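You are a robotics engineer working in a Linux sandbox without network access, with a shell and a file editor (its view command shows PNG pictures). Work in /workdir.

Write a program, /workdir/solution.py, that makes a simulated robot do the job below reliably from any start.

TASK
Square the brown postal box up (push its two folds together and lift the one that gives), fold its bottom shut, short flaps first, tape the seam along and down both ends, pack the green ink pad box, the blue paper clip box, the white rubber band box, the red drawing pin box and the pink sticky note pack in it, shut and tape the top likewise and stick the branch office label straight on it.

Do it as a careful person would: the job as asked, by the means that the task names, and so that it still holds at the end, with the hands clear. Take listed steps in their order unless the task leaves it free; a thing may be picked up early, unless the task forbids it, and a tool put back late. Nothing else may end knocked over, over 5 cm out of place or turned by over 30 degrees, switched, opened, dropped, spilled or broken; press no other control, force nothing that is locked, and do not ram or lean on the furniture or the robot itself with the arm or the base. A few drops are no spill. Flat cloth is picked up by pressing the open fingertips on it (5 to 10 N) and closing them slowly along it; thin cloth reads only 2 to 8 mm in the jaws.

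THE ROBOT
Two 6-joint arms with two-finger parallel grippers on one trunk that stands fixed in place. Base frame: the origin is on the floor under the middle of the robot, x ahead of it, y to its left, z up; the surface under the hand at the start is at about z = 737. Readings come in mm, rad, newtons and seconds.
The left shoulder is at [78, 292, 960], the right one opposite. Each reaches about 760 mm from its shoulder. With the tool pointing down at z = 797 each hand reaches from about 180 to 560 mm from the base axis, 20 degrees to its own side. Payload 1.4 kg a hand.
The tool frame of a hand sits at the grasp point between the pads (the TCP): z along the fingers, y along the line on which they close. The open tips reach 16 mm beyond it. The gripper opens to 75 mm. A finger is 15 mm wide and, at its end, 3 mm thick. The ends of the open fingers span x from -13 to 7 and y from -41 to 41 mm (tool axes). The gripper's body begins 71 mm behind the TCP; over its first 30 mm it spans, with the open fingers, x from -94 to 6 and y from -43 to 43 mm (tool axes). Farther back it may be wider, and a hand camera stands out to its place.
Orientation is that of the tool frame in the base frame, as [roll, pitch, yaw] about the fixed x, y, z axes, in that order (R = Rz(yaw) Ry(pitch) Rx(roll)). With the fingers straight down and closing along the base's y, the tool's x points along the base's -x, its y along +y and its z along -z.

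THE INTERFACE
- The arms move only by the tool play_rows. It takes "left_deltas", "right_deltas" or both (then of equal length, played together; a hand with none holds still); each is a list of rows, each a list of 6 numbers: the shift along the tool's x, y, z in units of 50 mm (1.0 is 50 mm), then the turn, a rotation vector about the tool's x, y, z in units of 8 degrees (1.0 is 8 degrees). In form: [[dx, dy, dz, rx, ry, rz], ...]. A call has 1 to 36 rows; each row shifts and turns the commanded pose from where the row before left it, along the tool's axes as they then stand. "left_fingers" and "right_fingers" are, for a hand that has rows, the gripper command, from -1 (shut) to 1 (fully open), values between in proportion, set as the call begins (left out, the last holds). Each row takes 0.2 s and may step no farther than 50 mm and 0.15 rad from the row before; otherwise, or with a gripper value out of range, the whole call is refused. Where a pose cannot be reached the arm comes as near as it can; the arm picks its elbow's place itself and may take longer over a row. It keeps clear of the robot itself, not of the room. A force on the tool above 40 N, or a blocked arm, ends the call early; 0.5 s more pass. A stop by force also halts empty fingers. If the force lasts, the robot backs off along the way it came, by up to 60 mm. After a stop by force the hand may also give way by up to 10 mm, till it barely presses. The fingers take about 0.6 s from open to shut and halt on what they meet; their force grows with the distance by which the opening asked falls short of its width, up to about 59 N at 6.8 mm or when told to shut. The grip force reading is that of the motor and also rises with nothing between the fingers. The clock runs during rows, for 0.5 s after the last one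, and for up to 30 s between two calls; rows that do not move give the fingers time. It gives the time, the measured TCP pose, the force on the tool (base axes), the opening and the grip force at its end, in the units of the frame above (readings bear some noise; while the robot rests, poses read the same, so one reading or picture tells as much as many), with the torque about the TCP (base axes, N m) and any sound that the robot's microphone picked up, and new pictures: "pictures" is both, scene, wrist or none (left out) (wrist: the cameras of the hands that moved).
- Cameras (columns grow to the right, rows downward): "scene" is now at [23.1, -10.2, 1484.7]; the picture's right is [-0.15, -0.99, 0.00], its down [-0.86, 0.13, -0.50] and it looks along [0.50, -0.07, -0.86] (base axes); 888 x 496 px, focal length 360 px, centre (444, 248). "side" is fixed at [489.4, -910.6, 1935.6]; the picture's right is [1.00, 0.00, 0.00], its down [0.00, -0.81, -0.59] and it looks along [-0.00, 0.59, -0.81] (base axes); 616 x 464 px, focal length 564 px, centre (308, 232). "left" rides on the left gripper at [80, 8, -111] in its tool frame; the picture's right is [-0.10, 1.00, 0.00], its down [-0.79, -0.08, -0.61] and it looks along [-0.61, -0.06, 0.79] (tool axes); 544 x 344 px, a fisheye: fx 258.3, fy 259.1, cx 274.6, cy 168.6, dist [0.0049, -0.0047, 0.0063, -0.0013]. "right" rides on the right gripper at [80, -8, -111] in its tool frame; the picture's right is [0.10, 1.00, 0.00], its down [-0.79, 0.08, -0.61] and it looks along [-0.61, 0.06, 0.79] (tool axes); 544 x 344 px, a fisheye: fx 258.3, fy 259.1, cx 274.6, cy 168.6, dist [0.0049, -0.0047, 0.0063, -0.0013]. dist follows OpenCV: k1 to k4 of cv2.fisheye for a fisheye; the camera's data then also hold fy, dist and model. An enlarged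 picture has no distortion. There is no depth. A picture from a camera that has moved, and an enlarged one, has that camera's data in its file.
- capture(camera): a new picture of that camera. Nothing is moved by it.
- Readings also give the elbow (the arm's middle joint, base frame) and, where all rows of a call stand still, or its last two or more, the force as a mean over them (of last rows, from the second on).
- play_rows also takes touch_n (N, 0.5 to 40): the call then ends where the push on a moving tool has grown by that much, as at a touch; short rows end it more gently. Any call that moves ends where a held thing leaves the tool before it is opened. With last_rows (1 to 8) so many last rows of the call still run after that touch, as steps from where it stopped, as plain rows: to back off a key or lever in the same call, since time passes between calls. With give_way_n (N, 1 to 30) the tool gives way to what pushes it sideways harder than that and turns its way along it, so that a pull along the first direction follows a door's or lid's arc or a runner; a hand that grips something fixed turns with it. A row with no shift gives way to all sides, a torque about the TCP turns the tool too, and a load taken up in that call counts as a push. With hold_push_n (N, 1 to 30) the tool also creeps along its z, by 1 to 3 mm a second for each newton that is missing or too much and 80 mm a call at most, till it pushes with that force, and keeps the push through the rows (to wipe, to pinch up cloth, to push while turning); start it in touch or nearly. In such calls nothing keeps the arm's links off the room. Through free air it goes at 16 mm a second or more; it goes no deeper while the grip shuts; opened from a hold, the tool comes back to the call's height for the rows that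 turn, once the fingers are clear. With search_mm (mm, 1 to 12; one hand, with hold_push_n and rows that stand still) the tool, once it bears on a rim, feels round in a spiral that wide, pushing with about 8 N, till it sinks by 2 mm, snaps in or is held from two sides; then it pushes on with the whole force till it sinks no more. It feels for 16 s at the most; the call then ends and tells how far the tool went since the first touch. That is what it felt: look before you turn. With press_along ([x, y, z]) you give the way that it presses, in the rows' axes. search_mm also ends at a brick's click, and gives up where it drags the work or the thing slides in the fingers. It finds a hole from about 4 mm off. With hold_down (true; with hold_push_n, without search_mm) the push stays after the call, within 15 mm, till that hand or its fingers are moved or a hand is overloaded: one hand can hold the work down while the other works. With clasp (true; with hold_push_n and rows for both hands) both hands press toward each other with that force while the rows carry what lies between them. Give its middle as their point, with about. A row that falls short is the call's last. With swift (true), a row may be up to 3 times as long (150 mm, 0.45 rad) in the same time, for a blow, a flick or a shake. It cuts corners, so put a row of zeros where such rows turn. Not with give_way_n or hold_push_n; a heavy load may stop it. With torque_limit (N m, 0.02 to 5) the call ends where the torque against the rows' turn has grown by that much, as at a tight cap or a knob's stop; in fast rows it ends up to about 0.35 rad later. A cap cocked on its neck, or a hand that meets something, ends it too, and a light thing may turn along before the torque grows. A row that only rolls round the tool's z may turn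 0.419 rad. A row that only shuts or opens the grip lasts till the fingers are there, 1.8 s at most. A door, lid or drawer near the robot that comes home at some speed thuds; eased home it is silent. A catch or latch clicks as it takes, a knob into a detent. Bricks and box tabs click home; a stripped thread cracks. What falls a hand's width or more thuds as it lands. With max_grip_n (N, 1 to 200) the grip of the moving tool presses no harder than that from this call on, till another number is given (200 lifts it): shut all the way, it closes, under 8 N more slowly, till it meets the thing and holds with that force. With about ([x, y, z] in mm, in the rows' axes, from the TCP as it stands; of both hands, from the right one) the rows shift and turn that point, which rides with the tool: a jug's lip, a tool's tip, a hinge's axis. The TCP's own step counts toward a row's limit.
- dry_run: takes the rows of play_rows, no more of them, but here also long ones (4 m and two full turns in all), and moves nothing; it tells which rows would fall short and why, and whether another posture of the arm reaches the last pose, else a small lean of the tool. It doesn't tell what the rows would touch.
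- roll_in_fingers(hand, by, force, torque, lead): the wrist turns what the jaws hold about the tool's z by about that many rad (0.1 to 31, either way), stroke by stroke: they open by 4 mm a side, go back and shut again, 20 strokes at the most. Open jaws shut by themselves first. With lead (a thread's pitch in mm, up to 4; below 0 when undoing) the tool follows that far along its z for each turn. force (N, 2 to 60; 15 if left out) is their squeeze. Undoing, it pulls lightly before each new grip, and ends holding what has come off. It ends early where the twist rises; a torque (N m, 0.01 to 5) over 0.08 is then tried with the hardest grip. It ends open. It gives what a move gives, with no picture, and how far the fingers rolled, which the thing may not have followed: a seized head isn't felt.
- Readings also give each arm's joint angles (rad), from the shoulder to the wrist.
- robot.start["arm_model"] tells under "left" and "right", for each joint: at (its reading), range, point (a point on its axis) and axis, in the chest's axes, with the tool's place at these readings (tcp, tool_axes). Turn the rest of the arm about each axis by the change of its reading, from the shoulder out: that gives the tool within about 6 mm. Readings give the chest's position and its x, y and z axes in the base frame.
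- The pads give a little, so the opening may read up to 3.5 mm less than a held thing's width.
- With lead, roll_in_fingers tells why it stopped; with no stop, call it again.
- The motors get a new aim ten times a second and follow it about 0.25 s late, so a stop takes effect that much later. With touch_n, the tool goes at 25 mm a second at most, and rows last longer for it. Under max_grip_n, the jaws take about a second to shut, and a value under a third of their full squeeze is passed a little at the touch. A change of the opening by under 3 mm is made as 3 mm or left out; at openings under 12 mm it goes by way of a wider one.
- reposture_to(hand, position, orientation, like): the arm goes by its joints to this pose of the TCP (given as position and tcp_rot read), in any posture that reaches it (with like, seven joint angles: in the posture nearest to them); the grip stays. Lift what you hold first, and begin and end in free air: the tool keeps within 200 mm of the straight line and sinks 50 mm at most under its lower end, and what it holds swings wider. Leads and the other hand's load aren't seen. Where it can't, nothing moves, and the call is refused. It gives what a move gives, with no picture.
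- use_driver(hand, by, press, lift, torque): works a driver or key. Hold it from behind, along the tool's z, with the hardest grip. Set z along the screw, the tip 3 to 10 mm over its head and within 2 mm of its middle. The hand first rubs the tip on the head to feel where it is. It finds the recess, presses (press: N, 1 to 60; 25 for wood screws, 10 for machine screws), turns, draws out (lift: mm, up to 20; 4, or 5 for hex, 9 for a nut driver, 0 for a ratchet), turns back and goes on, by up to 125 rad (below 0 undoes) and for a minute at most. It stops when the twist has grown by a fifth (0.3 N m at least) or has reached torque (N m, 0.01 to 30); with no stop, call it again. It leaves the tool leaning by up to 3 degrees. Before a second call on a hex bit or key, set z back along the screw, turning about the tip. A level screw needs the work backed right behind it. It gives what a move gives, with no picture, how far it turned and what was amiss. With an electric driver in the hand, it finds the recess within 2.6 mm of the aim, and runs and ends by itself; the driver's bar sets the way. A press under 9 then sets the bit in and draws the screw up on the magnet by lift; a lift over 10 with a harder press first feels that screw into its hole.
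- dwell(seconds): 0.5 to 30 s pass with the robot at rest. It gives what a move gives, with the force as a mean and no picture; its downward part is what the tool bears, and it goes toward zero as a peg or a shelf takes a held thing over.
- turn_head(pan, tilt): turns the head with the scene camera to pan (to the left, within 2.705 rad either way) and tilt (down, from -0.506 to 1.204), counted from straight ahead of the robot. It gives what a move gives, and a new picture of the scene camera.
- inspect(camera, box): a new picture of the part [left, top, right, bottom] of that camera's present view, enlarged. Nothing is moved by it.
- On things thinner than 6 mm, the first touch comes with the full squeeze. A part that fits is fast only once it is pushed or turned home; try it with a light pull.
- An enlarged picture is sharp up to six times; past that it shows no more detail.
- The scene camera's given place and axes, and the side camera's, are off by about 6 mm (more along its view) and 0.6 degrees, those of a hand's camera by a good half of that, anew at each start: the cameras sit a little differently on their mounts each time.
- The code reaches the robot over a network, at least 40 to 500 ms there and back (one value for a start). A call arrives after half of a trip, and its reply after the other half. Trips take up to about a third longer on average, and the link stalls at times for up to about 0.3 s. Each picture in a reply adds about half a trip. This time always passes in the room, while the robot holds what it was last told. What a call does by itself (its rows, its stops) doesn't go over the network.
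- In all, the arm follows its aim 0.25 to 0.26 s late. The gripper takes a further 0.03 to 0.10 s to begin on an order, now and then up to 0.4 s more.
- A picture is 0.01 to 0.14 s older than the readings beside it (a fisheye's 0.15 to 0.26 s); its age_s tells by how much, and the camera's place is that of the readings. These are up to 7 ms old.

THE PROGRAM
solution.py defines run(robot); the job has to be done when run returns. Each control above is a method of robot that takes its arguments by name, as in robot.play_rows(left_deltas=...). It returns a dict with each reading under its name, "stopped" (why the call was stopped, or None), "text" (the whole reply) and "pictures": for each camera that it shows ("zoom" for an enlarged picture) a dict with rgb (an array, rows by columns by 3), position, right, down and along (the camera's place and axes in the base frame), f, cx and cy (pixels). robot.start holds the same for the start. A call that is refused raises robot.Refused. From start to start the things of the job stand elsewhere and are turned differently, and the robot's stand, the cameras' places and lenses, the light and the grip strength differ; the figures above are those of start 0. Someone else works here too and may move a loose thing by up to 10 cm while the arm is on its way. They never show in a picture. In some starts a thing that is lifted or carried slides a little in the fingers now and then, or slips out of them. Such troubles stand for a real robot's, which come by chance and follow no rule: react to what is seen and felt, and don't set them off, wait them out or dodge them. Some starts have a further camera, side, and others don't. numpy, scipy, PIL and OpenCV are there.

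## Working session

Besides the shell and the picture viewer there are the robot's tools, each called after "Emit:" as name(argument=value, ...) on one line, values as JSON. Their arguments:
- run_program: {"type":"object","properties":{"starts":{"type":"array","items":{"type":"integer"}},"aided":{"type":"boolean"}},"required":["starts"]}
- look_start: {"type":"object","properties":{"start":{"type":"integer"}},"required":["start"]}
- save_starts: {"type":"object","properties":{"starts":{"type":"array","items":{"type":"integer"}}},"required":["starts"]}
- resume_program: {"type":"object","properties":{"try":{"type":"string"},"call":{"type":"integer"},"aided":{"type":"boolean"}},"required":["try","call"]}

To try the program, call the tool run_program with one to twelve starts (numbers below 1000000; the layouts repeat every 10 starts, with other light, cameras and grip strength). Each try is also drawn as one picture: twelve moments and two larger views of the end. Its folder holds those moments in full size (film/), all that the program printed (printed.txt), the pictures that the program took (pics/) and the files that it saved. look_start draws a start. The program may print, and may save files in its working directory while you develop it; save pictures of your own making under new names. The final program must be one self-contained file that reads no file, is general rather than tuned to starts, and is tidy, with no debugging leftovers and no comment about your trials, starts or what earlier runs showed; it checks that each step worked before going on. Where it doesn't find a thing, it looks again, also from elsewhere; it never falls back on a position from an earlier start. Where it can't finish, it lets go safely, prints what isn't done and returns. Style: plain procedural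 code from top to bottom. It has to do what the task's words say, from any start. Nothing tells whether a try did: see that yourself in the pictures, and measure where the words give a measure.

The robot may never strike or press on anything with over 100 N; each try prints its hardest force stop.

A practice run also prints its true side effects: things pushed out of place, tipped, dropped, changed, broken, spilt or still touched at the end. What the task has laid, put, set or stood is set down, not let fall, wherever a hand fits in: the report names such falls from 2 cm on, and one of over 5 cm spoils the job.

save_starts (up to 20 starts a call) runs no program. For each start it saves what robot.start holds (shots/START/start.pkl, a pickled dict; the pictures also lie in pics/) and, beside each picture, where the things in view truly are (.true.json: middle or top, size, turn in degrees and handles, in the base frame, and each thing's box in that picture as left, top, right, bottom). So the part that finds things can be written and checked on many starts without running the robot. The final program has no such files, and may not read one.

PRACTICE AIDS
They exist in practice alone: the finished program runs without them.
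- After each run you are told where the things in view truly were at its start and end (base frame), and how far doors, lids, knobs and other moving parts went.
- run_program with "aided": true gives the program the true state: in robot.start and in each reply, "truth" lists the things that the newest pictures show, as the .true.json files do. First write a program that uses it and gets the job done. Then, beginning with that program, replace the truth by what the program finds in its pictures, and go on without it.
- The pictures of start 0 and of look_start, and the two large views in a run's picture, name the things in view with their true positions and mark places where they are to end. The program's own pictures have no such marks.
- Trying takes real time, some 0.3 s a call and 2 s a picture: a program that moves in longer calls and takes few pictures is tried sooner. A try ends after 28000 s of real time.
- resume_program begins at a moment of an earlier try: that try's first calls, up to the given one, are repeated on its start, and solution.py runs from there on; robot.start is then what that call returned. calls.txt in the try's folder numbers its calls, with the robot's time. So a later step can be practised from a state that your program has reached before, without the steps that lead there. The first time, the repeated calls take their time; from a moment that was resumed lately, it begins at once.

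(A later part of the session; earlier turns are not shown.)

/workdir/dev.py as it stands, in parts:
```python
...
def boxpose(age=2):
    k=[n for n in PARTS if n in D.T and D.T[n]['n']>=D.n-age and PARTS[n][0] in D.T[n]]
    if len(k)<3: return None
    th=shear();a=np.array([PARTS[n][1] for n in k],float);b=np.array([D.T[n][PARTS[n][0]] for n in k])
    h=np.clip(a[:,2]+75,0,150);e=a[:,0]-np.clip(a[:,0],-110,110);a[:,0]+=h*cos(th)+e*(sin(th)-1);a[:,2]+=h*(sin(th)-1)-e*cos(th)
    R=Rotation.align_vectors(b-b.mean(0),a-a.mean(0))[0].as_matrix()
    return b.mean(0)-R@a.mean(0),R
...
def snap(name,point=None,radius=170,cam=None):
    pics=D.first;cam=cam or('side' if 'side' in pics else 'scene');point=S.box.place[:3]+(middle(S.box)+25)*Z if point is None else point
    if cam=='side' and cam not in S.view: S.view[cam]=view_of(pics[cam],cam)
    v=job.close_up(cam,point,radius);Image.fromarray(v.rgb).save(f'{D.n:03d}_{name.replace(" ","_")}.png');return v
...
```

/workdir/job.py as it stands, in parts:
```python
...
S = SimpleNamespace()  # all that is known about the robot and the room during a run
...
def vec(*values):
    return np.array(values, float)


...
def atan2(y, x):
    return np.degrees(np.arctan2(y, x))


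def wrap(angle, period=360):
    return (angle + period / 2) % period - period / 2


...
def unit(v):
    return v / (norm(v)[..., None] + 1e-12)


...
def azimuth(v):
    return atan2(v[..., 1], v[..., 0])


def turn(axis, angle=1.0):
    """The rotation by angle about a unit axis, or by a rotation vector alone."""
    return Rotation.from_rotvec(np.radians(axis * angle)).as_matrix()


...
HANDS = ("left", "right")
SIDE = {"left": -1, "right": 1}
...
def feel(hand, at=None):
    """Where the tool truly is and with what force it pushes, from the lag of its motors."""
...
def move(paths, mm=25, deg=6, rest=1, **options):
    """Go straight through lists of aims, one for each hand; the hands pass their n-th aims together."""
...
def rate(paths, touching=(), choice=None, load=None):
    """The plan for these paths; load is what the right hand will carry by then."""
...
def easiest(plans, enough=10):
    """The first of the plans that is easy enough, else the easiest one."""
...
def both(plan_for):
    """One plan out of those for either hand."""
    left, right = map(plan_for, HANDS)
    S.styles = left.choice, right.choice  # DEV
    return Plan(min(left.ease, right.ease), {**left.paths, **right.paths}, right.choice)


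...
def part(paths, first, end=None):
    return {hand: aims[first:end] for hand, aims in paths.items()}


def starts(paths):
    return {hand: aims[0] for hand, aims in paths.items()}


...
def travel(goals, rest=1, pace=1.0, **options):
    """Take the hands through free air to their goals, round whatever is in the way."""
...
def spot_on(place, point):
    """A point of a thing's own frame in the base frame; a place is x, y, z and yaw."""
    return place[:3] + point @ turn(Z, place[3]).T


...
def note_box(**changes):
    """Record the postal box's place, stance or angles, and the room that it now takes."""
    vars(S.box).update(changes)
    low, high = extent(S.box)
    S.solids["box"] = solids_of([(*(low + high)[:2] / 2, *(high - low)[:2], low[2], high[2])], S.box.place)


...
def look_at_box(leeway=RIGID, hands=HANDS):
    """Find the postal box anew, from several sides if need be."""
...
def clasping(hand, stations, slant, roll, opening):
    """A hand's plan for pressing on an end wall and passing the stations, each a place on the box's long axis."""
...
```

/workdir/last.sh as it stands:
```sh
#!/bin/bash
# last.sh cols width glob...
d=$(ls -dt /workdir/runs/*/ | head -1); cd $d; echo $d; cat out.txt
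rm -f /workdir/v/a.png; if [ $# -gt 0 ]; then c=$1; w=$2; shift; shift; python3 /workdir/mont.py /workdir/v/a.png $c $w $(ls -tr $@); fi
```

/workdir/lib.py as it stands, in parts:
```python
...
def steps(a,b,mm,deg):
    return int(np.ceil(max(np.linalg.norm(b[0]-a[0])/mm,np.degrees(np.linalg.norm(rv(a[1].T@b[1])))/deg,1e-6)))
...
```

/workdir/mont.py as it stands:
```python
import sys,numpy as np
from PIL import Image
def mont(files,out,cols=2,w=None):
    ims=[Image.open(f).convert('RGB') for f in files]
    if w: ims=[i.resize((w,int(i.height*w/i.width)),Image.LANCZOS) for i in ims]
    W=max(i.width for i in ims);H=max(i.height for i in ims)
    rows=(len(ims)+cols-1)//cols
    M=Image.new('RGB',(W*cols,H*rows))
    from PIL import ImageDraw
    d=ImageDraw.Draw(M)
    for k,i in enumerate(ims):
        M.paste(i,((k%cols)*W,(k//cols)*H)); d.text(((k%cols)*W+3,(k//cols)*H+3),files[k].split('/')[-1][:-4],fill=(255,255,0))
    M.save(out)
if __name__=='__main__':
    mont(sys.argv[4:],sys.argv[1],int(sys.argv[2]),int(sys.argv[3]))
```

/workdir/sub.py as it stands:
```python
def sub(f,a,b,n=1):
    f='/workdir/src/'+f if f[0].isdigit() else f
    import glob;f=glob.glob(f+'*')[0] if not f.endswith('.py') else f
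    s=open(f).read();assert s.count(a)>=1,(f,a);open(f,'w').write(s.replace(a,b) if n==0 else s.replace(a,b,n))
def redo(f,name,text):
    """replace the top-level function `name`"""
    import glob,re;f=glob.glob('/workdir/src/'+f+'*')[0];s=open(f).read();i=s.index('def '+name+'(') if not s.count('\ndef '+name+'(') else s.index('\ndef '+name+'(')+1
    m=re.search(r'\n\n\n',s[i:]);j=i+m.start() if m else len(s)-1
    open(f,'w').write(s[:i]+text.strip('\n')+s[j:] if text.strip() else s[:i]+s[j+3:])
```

```bash
cd /workdir && ./last.sh 5 300 '[0-9]*.png' | cut -c1-200
```

```text
/workdir/runs/060_start6/
resumed /workdir/runs/056_start6/state_10_168_t416.6.pkl
== 10 laying it over call 168 t 416.6
   ease 2
   box [461 -46  -5  90  90  90  90  90] moved [8 0 1] q 0.22 170    true [2.  0.1 2.5] yaw+0.2 w=90 bb=90 fb=90 lb=90 rb=90
   ease 2
   box [459 -46  -5  90  90  90  90  90] moved [-1 -1  0] q 0.27 173    true [3.3 1.  2.5] yaw+0.3 w=90 fb=90 lb=90 rb=90
   span 228.5 [(array([-2.9, -0.5, -7.9]), array([-0.2, -8.9,  0.5])), (array([-3.8,  1.2,  0.4]), array([-0.1,  8.3,  0. ]))]
((-28, 130), (-28, 75))
176 c3 [12.5 10.1  2.5] yaw+4.6 w=90 bb=90 fb=90 lb=90 rb=90 | l[ 1 -7  5]F[2 0 0] r[-9 10  5]F[-2 -5  2]
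178 c4 [12.5 10.   2.5] yaw+4.5 w=90 fb=90 lb=90 rb=90 | l[ 0 -6  6]F[ 2 -2  0] r[-12  11   6]F[-1 -5  2]
180 c5 [12.5 10.   2.5] yaw+4.5 w=90 fb=90 lb=90 rb=90 | l[ 3 -8  7]F[-1  2  0] r[-9 14  6]F[-4 -8  2]
182 c6 [12.5 10.   2.5] yaw+4.5 w=90 fb=90 lb=90 rb=90 | l[ 3 -9  8]F[ 1 -1 -1] r[-8 14  7]F[-2 -3  1]
184 c7 [12.8 10.5  2.5] yaw+4.8 w=90 fb=90 lb=90 rb=90 | l[  2 -12   7]F[-1  2  0] r[-11  15   6]F[-2 -2  1]
186 c8 [24.8 18.1  2.5] yaw+8.2 w=90 fb=90 lb=90 rb=90 | l[  1 -13   9]F[ 1  1 -1] r[-12  16   6]F[-1 -1  1]
188 c9 [33.8 25.5  2.5] yaw+11.0 w=90 fb=90 lb=90 rb=90 | l[  1 -15   6]F[0 2 0] r[-12  18   6]F[-1 -2  1]
   span 195.4 [(array([  1.3, -15.4,   6.3]), array([-0.4,  1.7,  0.3])), (array([-11.6,  18.2,   5.6]), array([-1. , -1.5,  1. ]))]
189 carried [118.9 -26.7  77.1] yaw-0.4 w=90 fb=90 lb=89 rb=90 | l[  1 -15   6]F[0 2 0] r[-12  18   6]F[-1 -2  1]
== 11 standing it upright call 190 t 462.4
   box [485 -13  19  90  -7   7  -1   0] moved [110  -4  13] q 0.04 193    true [156.3  -4.6  77.1] yaw+15.2 w=90 bb=90 fb=90 lb=89 rb=89
   box [515   3  21  90   5  -4  -5   3] moved [140  13  15] q 0.06 195    true [156.3  -4.6  77.1] yaw+15.2 w=90 bb=90 fb=90 lb=89 rb=89
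   box [527  -1  22  90   1  -2   1  -2] moved [152   9  16] q 0.21 197    true [ 5.1  1.7 76.7] yaw-0.4 w=90 bb=90 fb=90 lb=89 rb=89
== 12 packing thing 1 of 5 call 196 t 484.2
   box [528  -1  22  90   0  -2   1  -2] moved [1 0 0] q 0.16 199    true [ 4.   2.4 76.7] yaw-0.2 w=90 bb=90 fb=90 lb=89 rb=89
   find pink  [509.9 324.  745.3  -3.3] m 0.70 q 0.39
   find pink  [509.9 324.6 746.3  -3. ] m 0.52 q 0.39
   gap 39.3
   down [ 45.1 -25.1 143.4] [  7.1 -10.  -19.8]
215 in [ 23.8 -66.9  76.6] yaw-4.2 w=90 bb=90 fb=90 rb=90 | l[ 45 -25 143]F[  7 -10 -20]
== 13 packing thing 2 of 5 call 217 t 529.8
   box [546 -34  18  90  -1  -1   2  -2] moved [ 17 -34  -4] q 0.16 219    true [ 3.5 -0.6 76.7] yaw+0.6 w=90 bb=90 fb=90 lb=90 rb=90
   find red d [595.2 315.7 747.9  -1.3] m 0.57 q 0.37
   find red d [573.7 321.4 745.2  -2.1] m 0.33 q 0.24
   find red d [597.  319.  745.7  -2.2] m 0.57 q 0.35
   find red d [575.  321.3 742.7  -2.5] m 0.33 q 0.27
   gap 43.0
   down [ 36.8 -38.8 149.5] [  8.2  -6.1 -24.5]
238 in [  40.  -102.1   74.7] yaw-1.7 TILT2 w=90 bb=90 fb=90 lb=90 rb=90 bt=18 | l[ 37 -39 149]F[  8  -6 -25]
== 14 packing thing 3 of 5 call 240 t 576.0
   box [ 554 -127   22   90   -3    2   -1    1] moved [  8 -93   4] q 0.15 242    true [ 1.5 -2.  76.8] yaw+0.2 w=90 bb=90 fb=90 lb=90 rb=90 bt=5 ft=4
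   find blue  [588.3 228.  746.4  -3.2] m 0.71 q 0.44
   find blue  [578.3 232.2 749.4  -3.3] m 0.60 q 0.15
   find blue  [589.8 230.5 745.2  -3. ] m 0.72 q 0.45
   find blue  [569.5 231.5 745.   -3.8] m 0.62 q 0.27
   gap 45.6
   down [-22.5   8.5 117.7] [  8.2  -9.6 -27.8]
261 in [ -8.2 -95.2  75.2] yaw-1.8 w=90 bb=90 fb=90 rb=90 bt=16 | l[-23   9 118]F[  8 -10 -28]
== 15 packing thing 4 of 5 call 263 t 622.2
   box [ 575 -186   27   90   -5    5   -4    4] moved [ 21 -59   5] q 0.18 265    true [-3.6 -9.1 77.3] yaw-3.2 TILT2 w=90 bb=90 fb=90 lb=90 rb=90 bt=9 ft=5
   find green [479.6 234.4 745.9  -3.6] m 0.65 q 0.40
   find green [478.6 236.6 745.   -3. ] m 0.62 q 0.52
   gap 51.0
277 STOPPED stopped in row 2 (left hand): the arm was blocked (forearm on something outside); the commanded pose is now the measured one
277 650.9   File "/workdir/job.py", line 1659, in pack
    settle("left")
    ~~~~~~^^^^^^^^
  File "/workdir/job.py", line 324, in settle
    play({hand: [S.arm[hand].aim] * 2 for hand in astray})
    ~~~~^^^^^^^^^^^^^^^^^^^^^^^^^^^^^^^^^^^^^^^^^^^^^^^^^^
  File "/workdir/job.py", line 289, in play
    raise Failed("the move was stopped: " + str(S.reply["stopped"]))
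job.Failed: the move was stopped: stopped in row 2 (left hand): the arm was blocked (forearm on something outside); the commanded pose is now the measured one

heard [(143, 'rip, rip, rip'), (144, 'rip'), (149, 'rip, rip, rip, rip'), (150, 'snap')]
```

View /workdir/v/a.png

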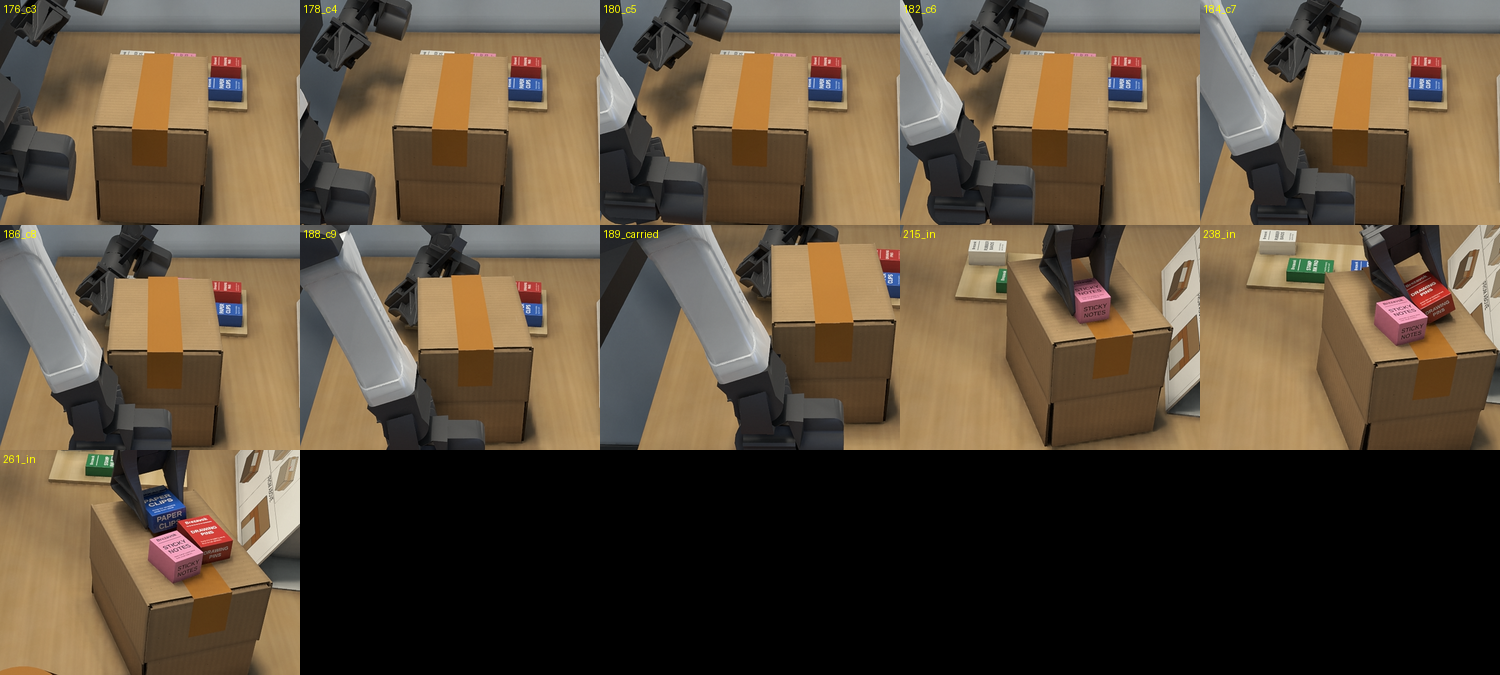

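```bash
cd /workdir && cat > exp.py <<'E'
from dev import *
def test():
    look_at_box();first=True
    for slant,tilt,op,x,z in [(20,0,0,-35,-22),(28,0,0,-35,-22),(12,0,0,-35,-22),(12,8,0,-35,-22),(12,16,0,-35,-22),(12,-8,0,-35,-22),(1,0,0,-35,-22),(-8,0,0,-35,-22),(-16,0,0,-35,-22),(-16,8,0,-35,-22),(-22,0,0,-35,-22),(-28,0,0,-35,-22),(-34,0,0,-35,-22),(-28,0,0,-42,-14),(-28,0,.4,-35,-10),(-34,0,.4,-35,-10)]:
        st=[np.r_[spot_on(S.box.place,vec(x,0,121.5+z+h)),S.box.place[3]] for h in (0,22)]
        P=both(lambda h:clasping(h,st,slant,60,op));p={h:[a._replace(R=a.R@turn(X,SIDE[h]*tilt)) for a in A] for h,A in P.paths.items()}
        travel(starts(p));move(part(p,1,3),mm=10);move(part(p,3,4),mm=9,rest=2)
        snap('t');b=boxpose(0);o=[]
        for h in HANDS:
            f=feel(h);n=f.R.T@unit(S.arm[h].aim.force);o+=[atan2(n[0],n[2]),atan2(n[1],n[2])]
        e=[(b[0]+s*113*b[1][:,0]*np.sign(b[1][1,0]))[2]-S.table-124 for s in(1,-1)] if b else [0,0]
        print(slant,tilt,op,x,'ease %d'%P.ease,'ends',np.array(e),'n',np.array(o).round())
        move(part(p,2,3),mm=9);move({h:A[1::-1] for h,A in p.items()})
        snap('t');b=boxpose(0)
        if b: note_box(place=vec(*b[0][:2]-vec(3,1),S.table,wrap(azimuth(b[1][:,0])+90,180)))
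def setup(steps):
    return steps[:10]+[('t',test)]
E
```

```text
(no output)
```

Emit:
resume_program(try="056_start6", call=168, aided=true)

```text
start 6: the program ran to its end; ended at 591 s after 117 calls; force stops 0; side effects: none; picture: runs/061_start6/film.png
truly, at the start (base frame, mm): brown postal box middle [453.0, 29.0, 744.0], turned -87.0 degrees; green ink pad box middle [482.0, 236.0, 761.0], turned 87.0 degrees; brown postal box inside top [413.0, 27.0, 820.0], turned -87.0 degrees; blue paper clip box middle [592.0, 231.0, 763.0], turned 87.0 degrees; white rubber band box middle [418.0, 329.0, 765.0], turned 87.0 degrees; red drawing pin box middle [600.0, 320.0, 764.0], turned 87.0 degrees; pink sticky note pack middle [512.0, 324.0, 766.0], turned 87.0 degrees; branch office label middle [492.0, -503.0, 817.0], turned -90.0 degrees; brown postal box back bottom flap middle [377.0, -125.0, 753.0], turned to 0.0 degrees (shut 90.0, open 0.0); brown postal box right bottom flap middle [383.0, -160.0, 746.0], turned to -0.0 degrees (shut 90.0, open 0.0); goods board middle [506.0, 280.0, 746.0], turned 87.0 degrees; brown postal box front bottom flap middle [369.0, 25.0, 744.0], turned to 0.0 degrees (shut 90.0, open 0.0); brown postal box left bottom flap middle [371.0, 60.0, 750.0], turned to 0.0 degrees (shut 90.0, open 0.0); brown postal box back wall middle [461.0, -120.0, 753.0], turned to 178.0 degrees (shut 90.0, open 0.0); brown postal box right wall middle [463.0, -156.0, 746.0], turned to 2.0 degrees (shut 90.0, open 0.0); brown postal box left wall middle [451.0, 64.0, 750.0], turned to 2.0 degrees (shut 90.0, open 0.0)
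truly, at the end (base frame, mm): brown postal box middle [400.0, -37.0, 863.0], turned -99.0 degrees; green ink pad box middle [475.0, 170.0, 757.0], turned 87.0 degrees; brown postal box inside top [476.0, -48.0, 903.0], turned -99.0 degrees; blue paper clip box middle [592.0, 231.0, 763.0], turned 87.0 degrees; white rubber band box middle [418.0, 329.0, 765.0], turned 87.0 degrees; red drawing pin box middle [600.0, 320.0, 764.0], turned 87.0 degrees; pink sticky note pack middle [512.0, 324.0, 766.0], turned 87.0 degrees; branch office label middle [492.0, -503.0, 817.0], turned -90.0 degrees; brown postal box right wall middle [459.0, -159.0, 863.0], turned to 90.0 degrees (shut 90.0, open 0.0); brown postal box right bottom flap middle [465.0, -121.0, 905.0], turned to 89.9 degrees (shut 90.0, open 0.0); brown postal box right top flap middle [459.0, -159.0, 783.0], turned to 0.0 degrees (shut 90.0, open 0.0); brown postal box front bottom flap middle [438.0, -43.0, 909.0], turned to 90.2 degrees (shut 90.0, open 0.0); brown postal box back bottom flap middle [515.0, -54.0, 909.0], turned to 90.2 degrees (shut 90.0, open 0.0); goods board middle [506.0, 280.0, 746.0], turned 87.0 degrees; red tape gun middle [389.0, -436.0, 771.0], turned 40.0 degrees; brown postal box back wall middle [552.0, -60.0, 863.0], turned to 90.0 degrees (shut 90.0, open 0.0)
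truly, parts that move: brown postal box back bottom flap turns from 90 (shut) to 0 (open) degrees: 0 at the start, 0 to 90.3 on the way, 90.2 at the end; brown postal box right bottom flap turns from 90 (shut) to 0 (open) degrees: -0 at the start, -0 to 90 on the way, 89.9 at the end; brown postal box front bottom flap turns from 90 (shut) to 0 (open) degrees: 0 at the start, 0 to 90.3 on the way, 90.2 at the end; brown postal box left bottom flap turns from 90 (shut) to 0 (open) degrees: 0 at the start, 0 to 90 on the way, 89.9 at the end; brown postal box back wall turns from 90 (shut) to 0 (open) degrees: 178 at the start, 89.9 to 178 on the way, 90 at the end; brown postal box right wall turns from 90 (shut) to 0 (open) degrees: 2 at the start, 2 to 90.1 on the way, 90 at the end; brown postal box left wall turns from 90 (shut) to 0 (open) degrees: 2 at the start, 2 to 90.1 on the way, 90 at the end; brown postal box left top flap turns from 90 (shut) to 0 (open) degrees: 0 at the start, 0 to 0 on the way, -0 at the end
```

```bash
cd /workdir && ./last.sh | cut -c1-200
```

```text
/workdir/runs/061_start6/
resumed /workdir/runs/056_start6/state_10_168_t416.6.pkl
== 10 t call 168 t 416.6
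   box [461 -46  -5  90  90  90  90  90] moved [8 0 1] q 0.23 170    true [2.  0.1 2.5] yaw+0.1 w=90 bb=90 fb=90 lb=90 rb=90
20 0 0 -35 ease -20 ends [ 3.3 13.4] n [-21.   0. -20.   0.]
28 0 0 -35 ease 0 ends [0. 0.] n [-28.   0. -28.   0.]
12 0 0 -35 ease -19 ends [ 8.  17.4] n [-12.   0. -13.   0.]
12 8 0 -35 ease -15 ends [10.3 15.1] n [-12.  -8. -12.   8.]
12 16 0 -35 ease -8 ends [30.2 -1.2] n [-12. -15. -15.  18.]
12 -8 0 -35 ease -21 ends [14.8 14. ] n [-13.   8. -13.  -7.]
216 TEXT ['left hand out of reach, approached as far as the arm can: row 11 (row 11: joint 4, 6 at its end (1 is at the shoulder); short by 18.0 mm and 0.07 rad)']
217 TEXT ['right hand out of reach, approached as far as the arm can: row 1 (row 1: joint 4, 6 at its end (1 is at the shoulder); short by 4.0 mm and 0.087 rad)']
1 0 0 -35 ease -54 ends [-0.   0.1] n [ 8. 14. 10. -5.]
220 TEXT ['left hand out of reach, approached as far as the arm can: row 1 (row 1: joint 4, 6 at its end (1 is at the shoulder); short by 5.0 mm and 0.017 rad)']
221 TEXT ['left hand out of reach, approached as far as the arm can: row 1 (row 1: joint 4, 6 at its end (1 is at the shoulder); short by 5.0 mm and 0.017 rad)', 'right hand out of reach, approached a
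223 TEXT ['left hand out of reach, approached as far as the arm can: row 4 (row 4: joint 4, 6 at its end (1 is at the shoulder); short by 25.0 mm and 0.07 rad)']
224 TEXT ['left hand out of reach, approached as far as the arm can: row 1 (row 1: joint 4, 6 at its end (1 is at the shoulder); short by 8.0 mm and 0.017 rad)', 'right hand out of reach, approached a
225 TEXT ['left hand out of reach, approached as far as the arm can: row 1 (row 1: joint 4, 6 at its end (1 is at the shoulder); short by 8.0 mm and 0.017 rad)']
-8 0 0 -35 ease -18 ends [-0.1  0. ] n [10. 14. 11. -5.]
228 TEXT ['left hand out of reach, approached as far as the arm can: row 5 (row 5: joint 4 at its end (1 is at the shoulder); short by 16.0 mm and 0.017 rad)', 'right hand out of reach, approached as 
230 TEXT ['left hand out of reach, approached as far as the arm can: row 1 (row 1: joint 4 at its end (1 is at the shoulder); short by 24.0 mm and 0.105 rad)']
-16 0 0 -35 ease -7 ends [-0.1  0. ] n [13. 15. 13. -1.]
237 TEXT ['left hand out of reach, approached as far as the arm can: row 1 (row 1: joint 4 at its end (1 is at the shoulder); short by 32.0 mm and 0.122 rad)']
238 TEXT ['left hand out of reach, approached as far as the arm can: row 4 (row 4: joint 6 at its end (1 is at the shoulder); short by 10.0 mm and 0.017 rad)']
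-16 8 0 -35 ease -7 ends [-0.1  0. ] n [12. 19. 14. -1.]
242 TEXT ['left hand out of reach, approached as far as the arm can: row 5 (row 5: joint 4 at its end (1 is at the shoulder); short by 9.0 mm and 0.017 rad)']
245 TEXT ['left hand out of reach, approached as far as the arm can: row 1 (row 1: joint 6 at its end (1 is at the shoulder); short by 12.0 mm and 0.017 rad)']
-22 0 0 -35 ease 3 ends [-0.1  0. ] n [ 21.  29.  24. -11.]
251 TEXT ['left hand out of reach, approached as far as the arm can: row 1 (row 1: joint 4 at its end (1 is at the shoulder); short by 8.0 mm and 0.122 rad)']
-28 0 0 -35 ease 7 ends [-0.1  0. ] n [ 20.  29.  29. -11.]
255 TEXT ['left hand out of reach, approached as far as the arm can: row 1 (row 1: joint 6 at its end (1 is at the shoulder); short by 11.0 mm and 0.017 rad)']
256 TEXT ['left hand out of reach, approached as far as the arm can: row 4 (row 4: joint 4 at its end (1 is at the shoulder); short by 12.0 mm and 0.0 rad)']
258 TEXT ['left hand out of reach, approached as far as the arm can: row 1 (row 1: joint 4 at its end (1 is at the shoulder); short by 9.0 mm and 0.122 rad)', 'right hand out of reach, approached as f
259 TEXT ['left hand out of reach, approached as far as the arm can: row 3 (row 3: joint 6 at its end (1 is at the shoulder); short by 9.0 mm and 0.017 rad)']
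260 TEXT ['left hand out of reach, approached as far as the arm can: row 2 (row 2: joint 4, 6 at its end (1 is at the shoulder); short by 9.0 mm and 0.0 rad)']
-34 0 0 -35 ease 14 ends [-0.1  0. ] n [ 22.  32.  32. -14.]
266 TEXT ['left hand out of reach, approached as far as the arm can: row 6 (row 6: joint 6 at its end (1 is at the shoulder); short by 10.0 mm and 0.017 rad)']
-28 0 0 -42 ease 13 ends [-0.1  0. ] n [ 20.  32.  27. -14.]
-28 0 0.4 -35 ease 12 ends [-0.1  0. ] n [ 20.  32.  28. -14.]
279 TEXT ['left hand out of reach, approached as far as the arm can: row 1 (row 1: joint 4 at its end (1 is at the shoulder); short by 6.0 mm and 0.087 rad)']
-34 0 0.4 -35 ease 21 ends [-0.1  0. ] n [ 20.  33.  31. -15.]
== end call 284 t 590.6
heard [(143, 'rip, rip, rip'), (144, 'rip'), (149, 'rip, rip, rip, rip'), (150, 'snap')]
```

```bash
cd /workdir; python3 - <<'E'
from sub import *
import re
s=open('exp.py').read()
s=re.sub(r'in \[\(20,0,0.*\]:','in [(-34,0,0,-35,-22),(-31,0,0,-35,-22),(-28,0,0,-35,-22),(-25,0,0,-35,-22),(-22,0,0,-35,-22),(-22,10,0,-35,-22),(-22,-10,0,-35,-22),(-16,0,0,-35,-22),(-28,0,.4,-35,-10),(-34,0,.4,-35,-10),(24,0,0,-35,-22),(20,10,0,-35,-22),(20,15,0,-35,-22),(12,20,0,-35,-22),(12,25,0,-35,-22),(-20,20,0,-35,-22)]:',s)
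s=s.replace("P=both(lambda h:clasping(h,st,slant,60,op));p={h:[a._replace(R=a.R@turn(X,SIDE[h]*tilt)) for a in A] for h,A in P.paths.items()}","P=both(lambda h:easiest(rate({h:[a._replace(R=a.R@turn(X,SIDE[h]*tilt)) for a in clasping(h,st,slant,r,op).paths[h]]},('box',)) for r in (60,75,45,30,90,10)));p=P.paths\n        if P.ease<-2: print(slant,tilt,'skip');continue")
open('exp.py','w').write(s)
E
```

```text
(no output)
```

Emit:
resume_program(try="056_start6", call=168, aided=true)

```text
start 6: the program ran to its end; ended at 567 s after 88 calls; force stops 0; side effects: none; picture: runs/062_start6/film.png
truly, at the start (base frame, mm): brown postal box middle [453.0, 29.0, 744.0], turned -87.0 degrees; green ink pad box middle [482.0, 236.0, 761.0], turned 87.0 degrees; brown postal box inside top [413.0, 27.0, 820.0], turned -87.0 degrees; blue paper clip box middle [592.0, 231.0, 763.0], turned 87.0 degrees; white rubber band box middle [418.0, 329.0, 765.0], turned 87.0 degrees; red drawing pin box middle [600.0, 320.0, 764.0], turned 87.0 degrees; pink sticky note pack middle [512.0, 324.0, 766.0], turned 87.0 degrees; branch office label middle [492.0, -503.0, 817.0], turned -90.0 degrees; brown postal box back bottom flap middle [377.0, -125.0, 753.0], turned to 0.0 degrees (shut 90.0, open 0.0); brown postal box right bottom flap middle [383.0, -160.0, 746.0], turned to -0.0 degrees (shut 90.0, open 0.0); goods board middle [506.0, 280.0, 746.0], turned 87.0 degrees; brown postal box front bottom flap middle [369.0, 25.0, 744.0], turned to 0.0 degrees (shut 90.0, open 0.0); brown postal box left bottom flap middle [371.0, 60.0, 750.0], turned to 0.0 degrees (shut 90.0, open 0.0); brown postal box back wall middle [461.0, -120.0, 753.0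], turned to 178.0 degrees (shut 90.0, open 0.0); brown postal box right wall middle [463.0, -156.0, 746.0], turned to 2.0 degrees (shut 90.0, open 0.0); brown postal box left wall middle [451.0, 64.0, 750.0], turned to 2.0 degrees (shut 90.0, open 0.0)
truly, at the end (base frame, mm): brown postal box middle [408.0, -38.0, 863.0], turned -97.0 degrees; green ink pad box middle [482.0, 235.0, 761.0], turned 87.0 degrees; brown postal box inside top [484.0, -48.0, 903.0], turned -97.0 degrees; blue paper clip box middle [592.0, 231.0, 763.0], turned 87.0 degrees; white rubber band box middle [418.0, 329.0, 765.0], turned 87.0 degrees; red drawing pin box middle [600.0, 320.0, 764.0], turned 87.0 degrees; pink sticky note pack middle [512.0, 324.0, 766.0], turned 87.0 degrees; branch office label middle [492.0, -503.0, 817.0], turned -90.0 degrees; brown postal box left wall middle [499.0, 63.0, 863.0], turned to 90.0 degrees (shut 90.0, open 0.0); brown postal box right wall middle [470.0, -159.0, 863.0], turned to 90.0 degrees (shut 90.0, open 0.0); brown postal box left top flap middle [499.0, 63.0, 783.0], turned to 0.0 degrees (shut 90.0, open 0.0); brown postal box right top flap middle [470.0, -159.0, 783.0], turned to -0.0 degrees (shut 90.0, open 0.0); brown postal box left bottom flap middle [494.0, 25.0, 905.0], turned to 89.8 degrees (shut 90.0, open 0.0); brown postal box right bottom flap middle [475.0, -121.0, 905.0], turned to 89.8 degrees (shut 90.0, open 0.0); brown postal box front bottom flap middle [446.0, -43.0, 909.0], turned to 90.1 degrees (shut 90.0, open 0.0); brown postal box front top flap middle [408.0, -38.0, 779.0], turned to -0.2 degrees (shut 90.0, open 0.0)
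truly, parts that move: brown postal box back bottom flap turns from 90 (shut) to 0 (open) degrees: 0 at the start, 0 to 90.3 on the way, 90.1 at the end; brown postal box right bottom flap turns from 90 (shut) to 0 (open) degrees: -0 at the start, -0 to 90 on the way, 89.8 at the end; brown postal box front bottom flap turns from 90 (shut) to 0 (open) degrees: 0 at the start, 0 to 90.3 on the way, 90.1 at the end; brown postal box left bottom flap turns from 90 (shut) to 0 (open) degrees: 0 at the start, 0 to 90 on the way, 89.8 at the end; brown postal box back wall turns from 90 (shut) to 0 (open) degrees: 178 at the start, 89.9 to 178 on the way, 89.9 at the end; brown postal box right wall turns from 90 (shut) to 0 (open) degrees: 2 at the start, 2 to 90.1 on the way, 90 at the end; brown postal box left wall turns from 90 (shut) to 0 (open) degrees: 2 at the start, 2 to 90.1 on the way, 90 at the end; brown postal box left top flap turns from 90 (shut) to 0 (open) degrees: 0 at the start, 0 to 0 on the way, 0 at the end
```

```bash
cd /workdir && ./last.sh | cut -c1-120 | tail -n +5
```

```text
-34 0 0 -35 ease 11 ends [0. 0.] n [34. -1. 34. -0.]
-31 0 0 -35 ease 12 ends [0. 0.] n [31. -0. 31. -0.]
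-28 0 0 -35 ease 11 ends [0. 0.] n [28. -0. 28. -0.]
-25 0 0 -35 ease 9 ends [0. 0.] n [25. -0. 25. -0.]
-22 0 0 -35 ease 8 ends [12.6  9.6] n [22. -0. 22. -0.]
-22 10 0 -35 ease 11 ends [0. 0.] n [ 22. -11.  23.  10.]
-22 -10 0 -35 ease 3 ends [ 3.3 20.1] n [ 22.  10.  23. -11.]
-16 0 0 -35 ease 1 ends [10.4 14.8] n [17. -0. 16. -0.]
-28 0 0.4 -35 ease 10 ends [0. 0.] n [28. -0. 28. -0.]
-34 0 0.4 -35 ease 18 ends [0. 0.] n [34. -0. 34. -0.]
24 0 0 -35 ease 1 ends [ 7.7 22.8] n [-25.  -0. -25.   0.]
20 10 skip
20 15 skip
12 20 skip
12 25 skip
-20 20 0 -35 ease 16 ends [0. 0.] n [ 22. -21.  22.  21.]
== end call 255 t 567.1
heard [(143, 'rip, rip, rip'), (144, 'rip'), (149, 'rip, rip, rip, rip'), (150, 'snap')]
```

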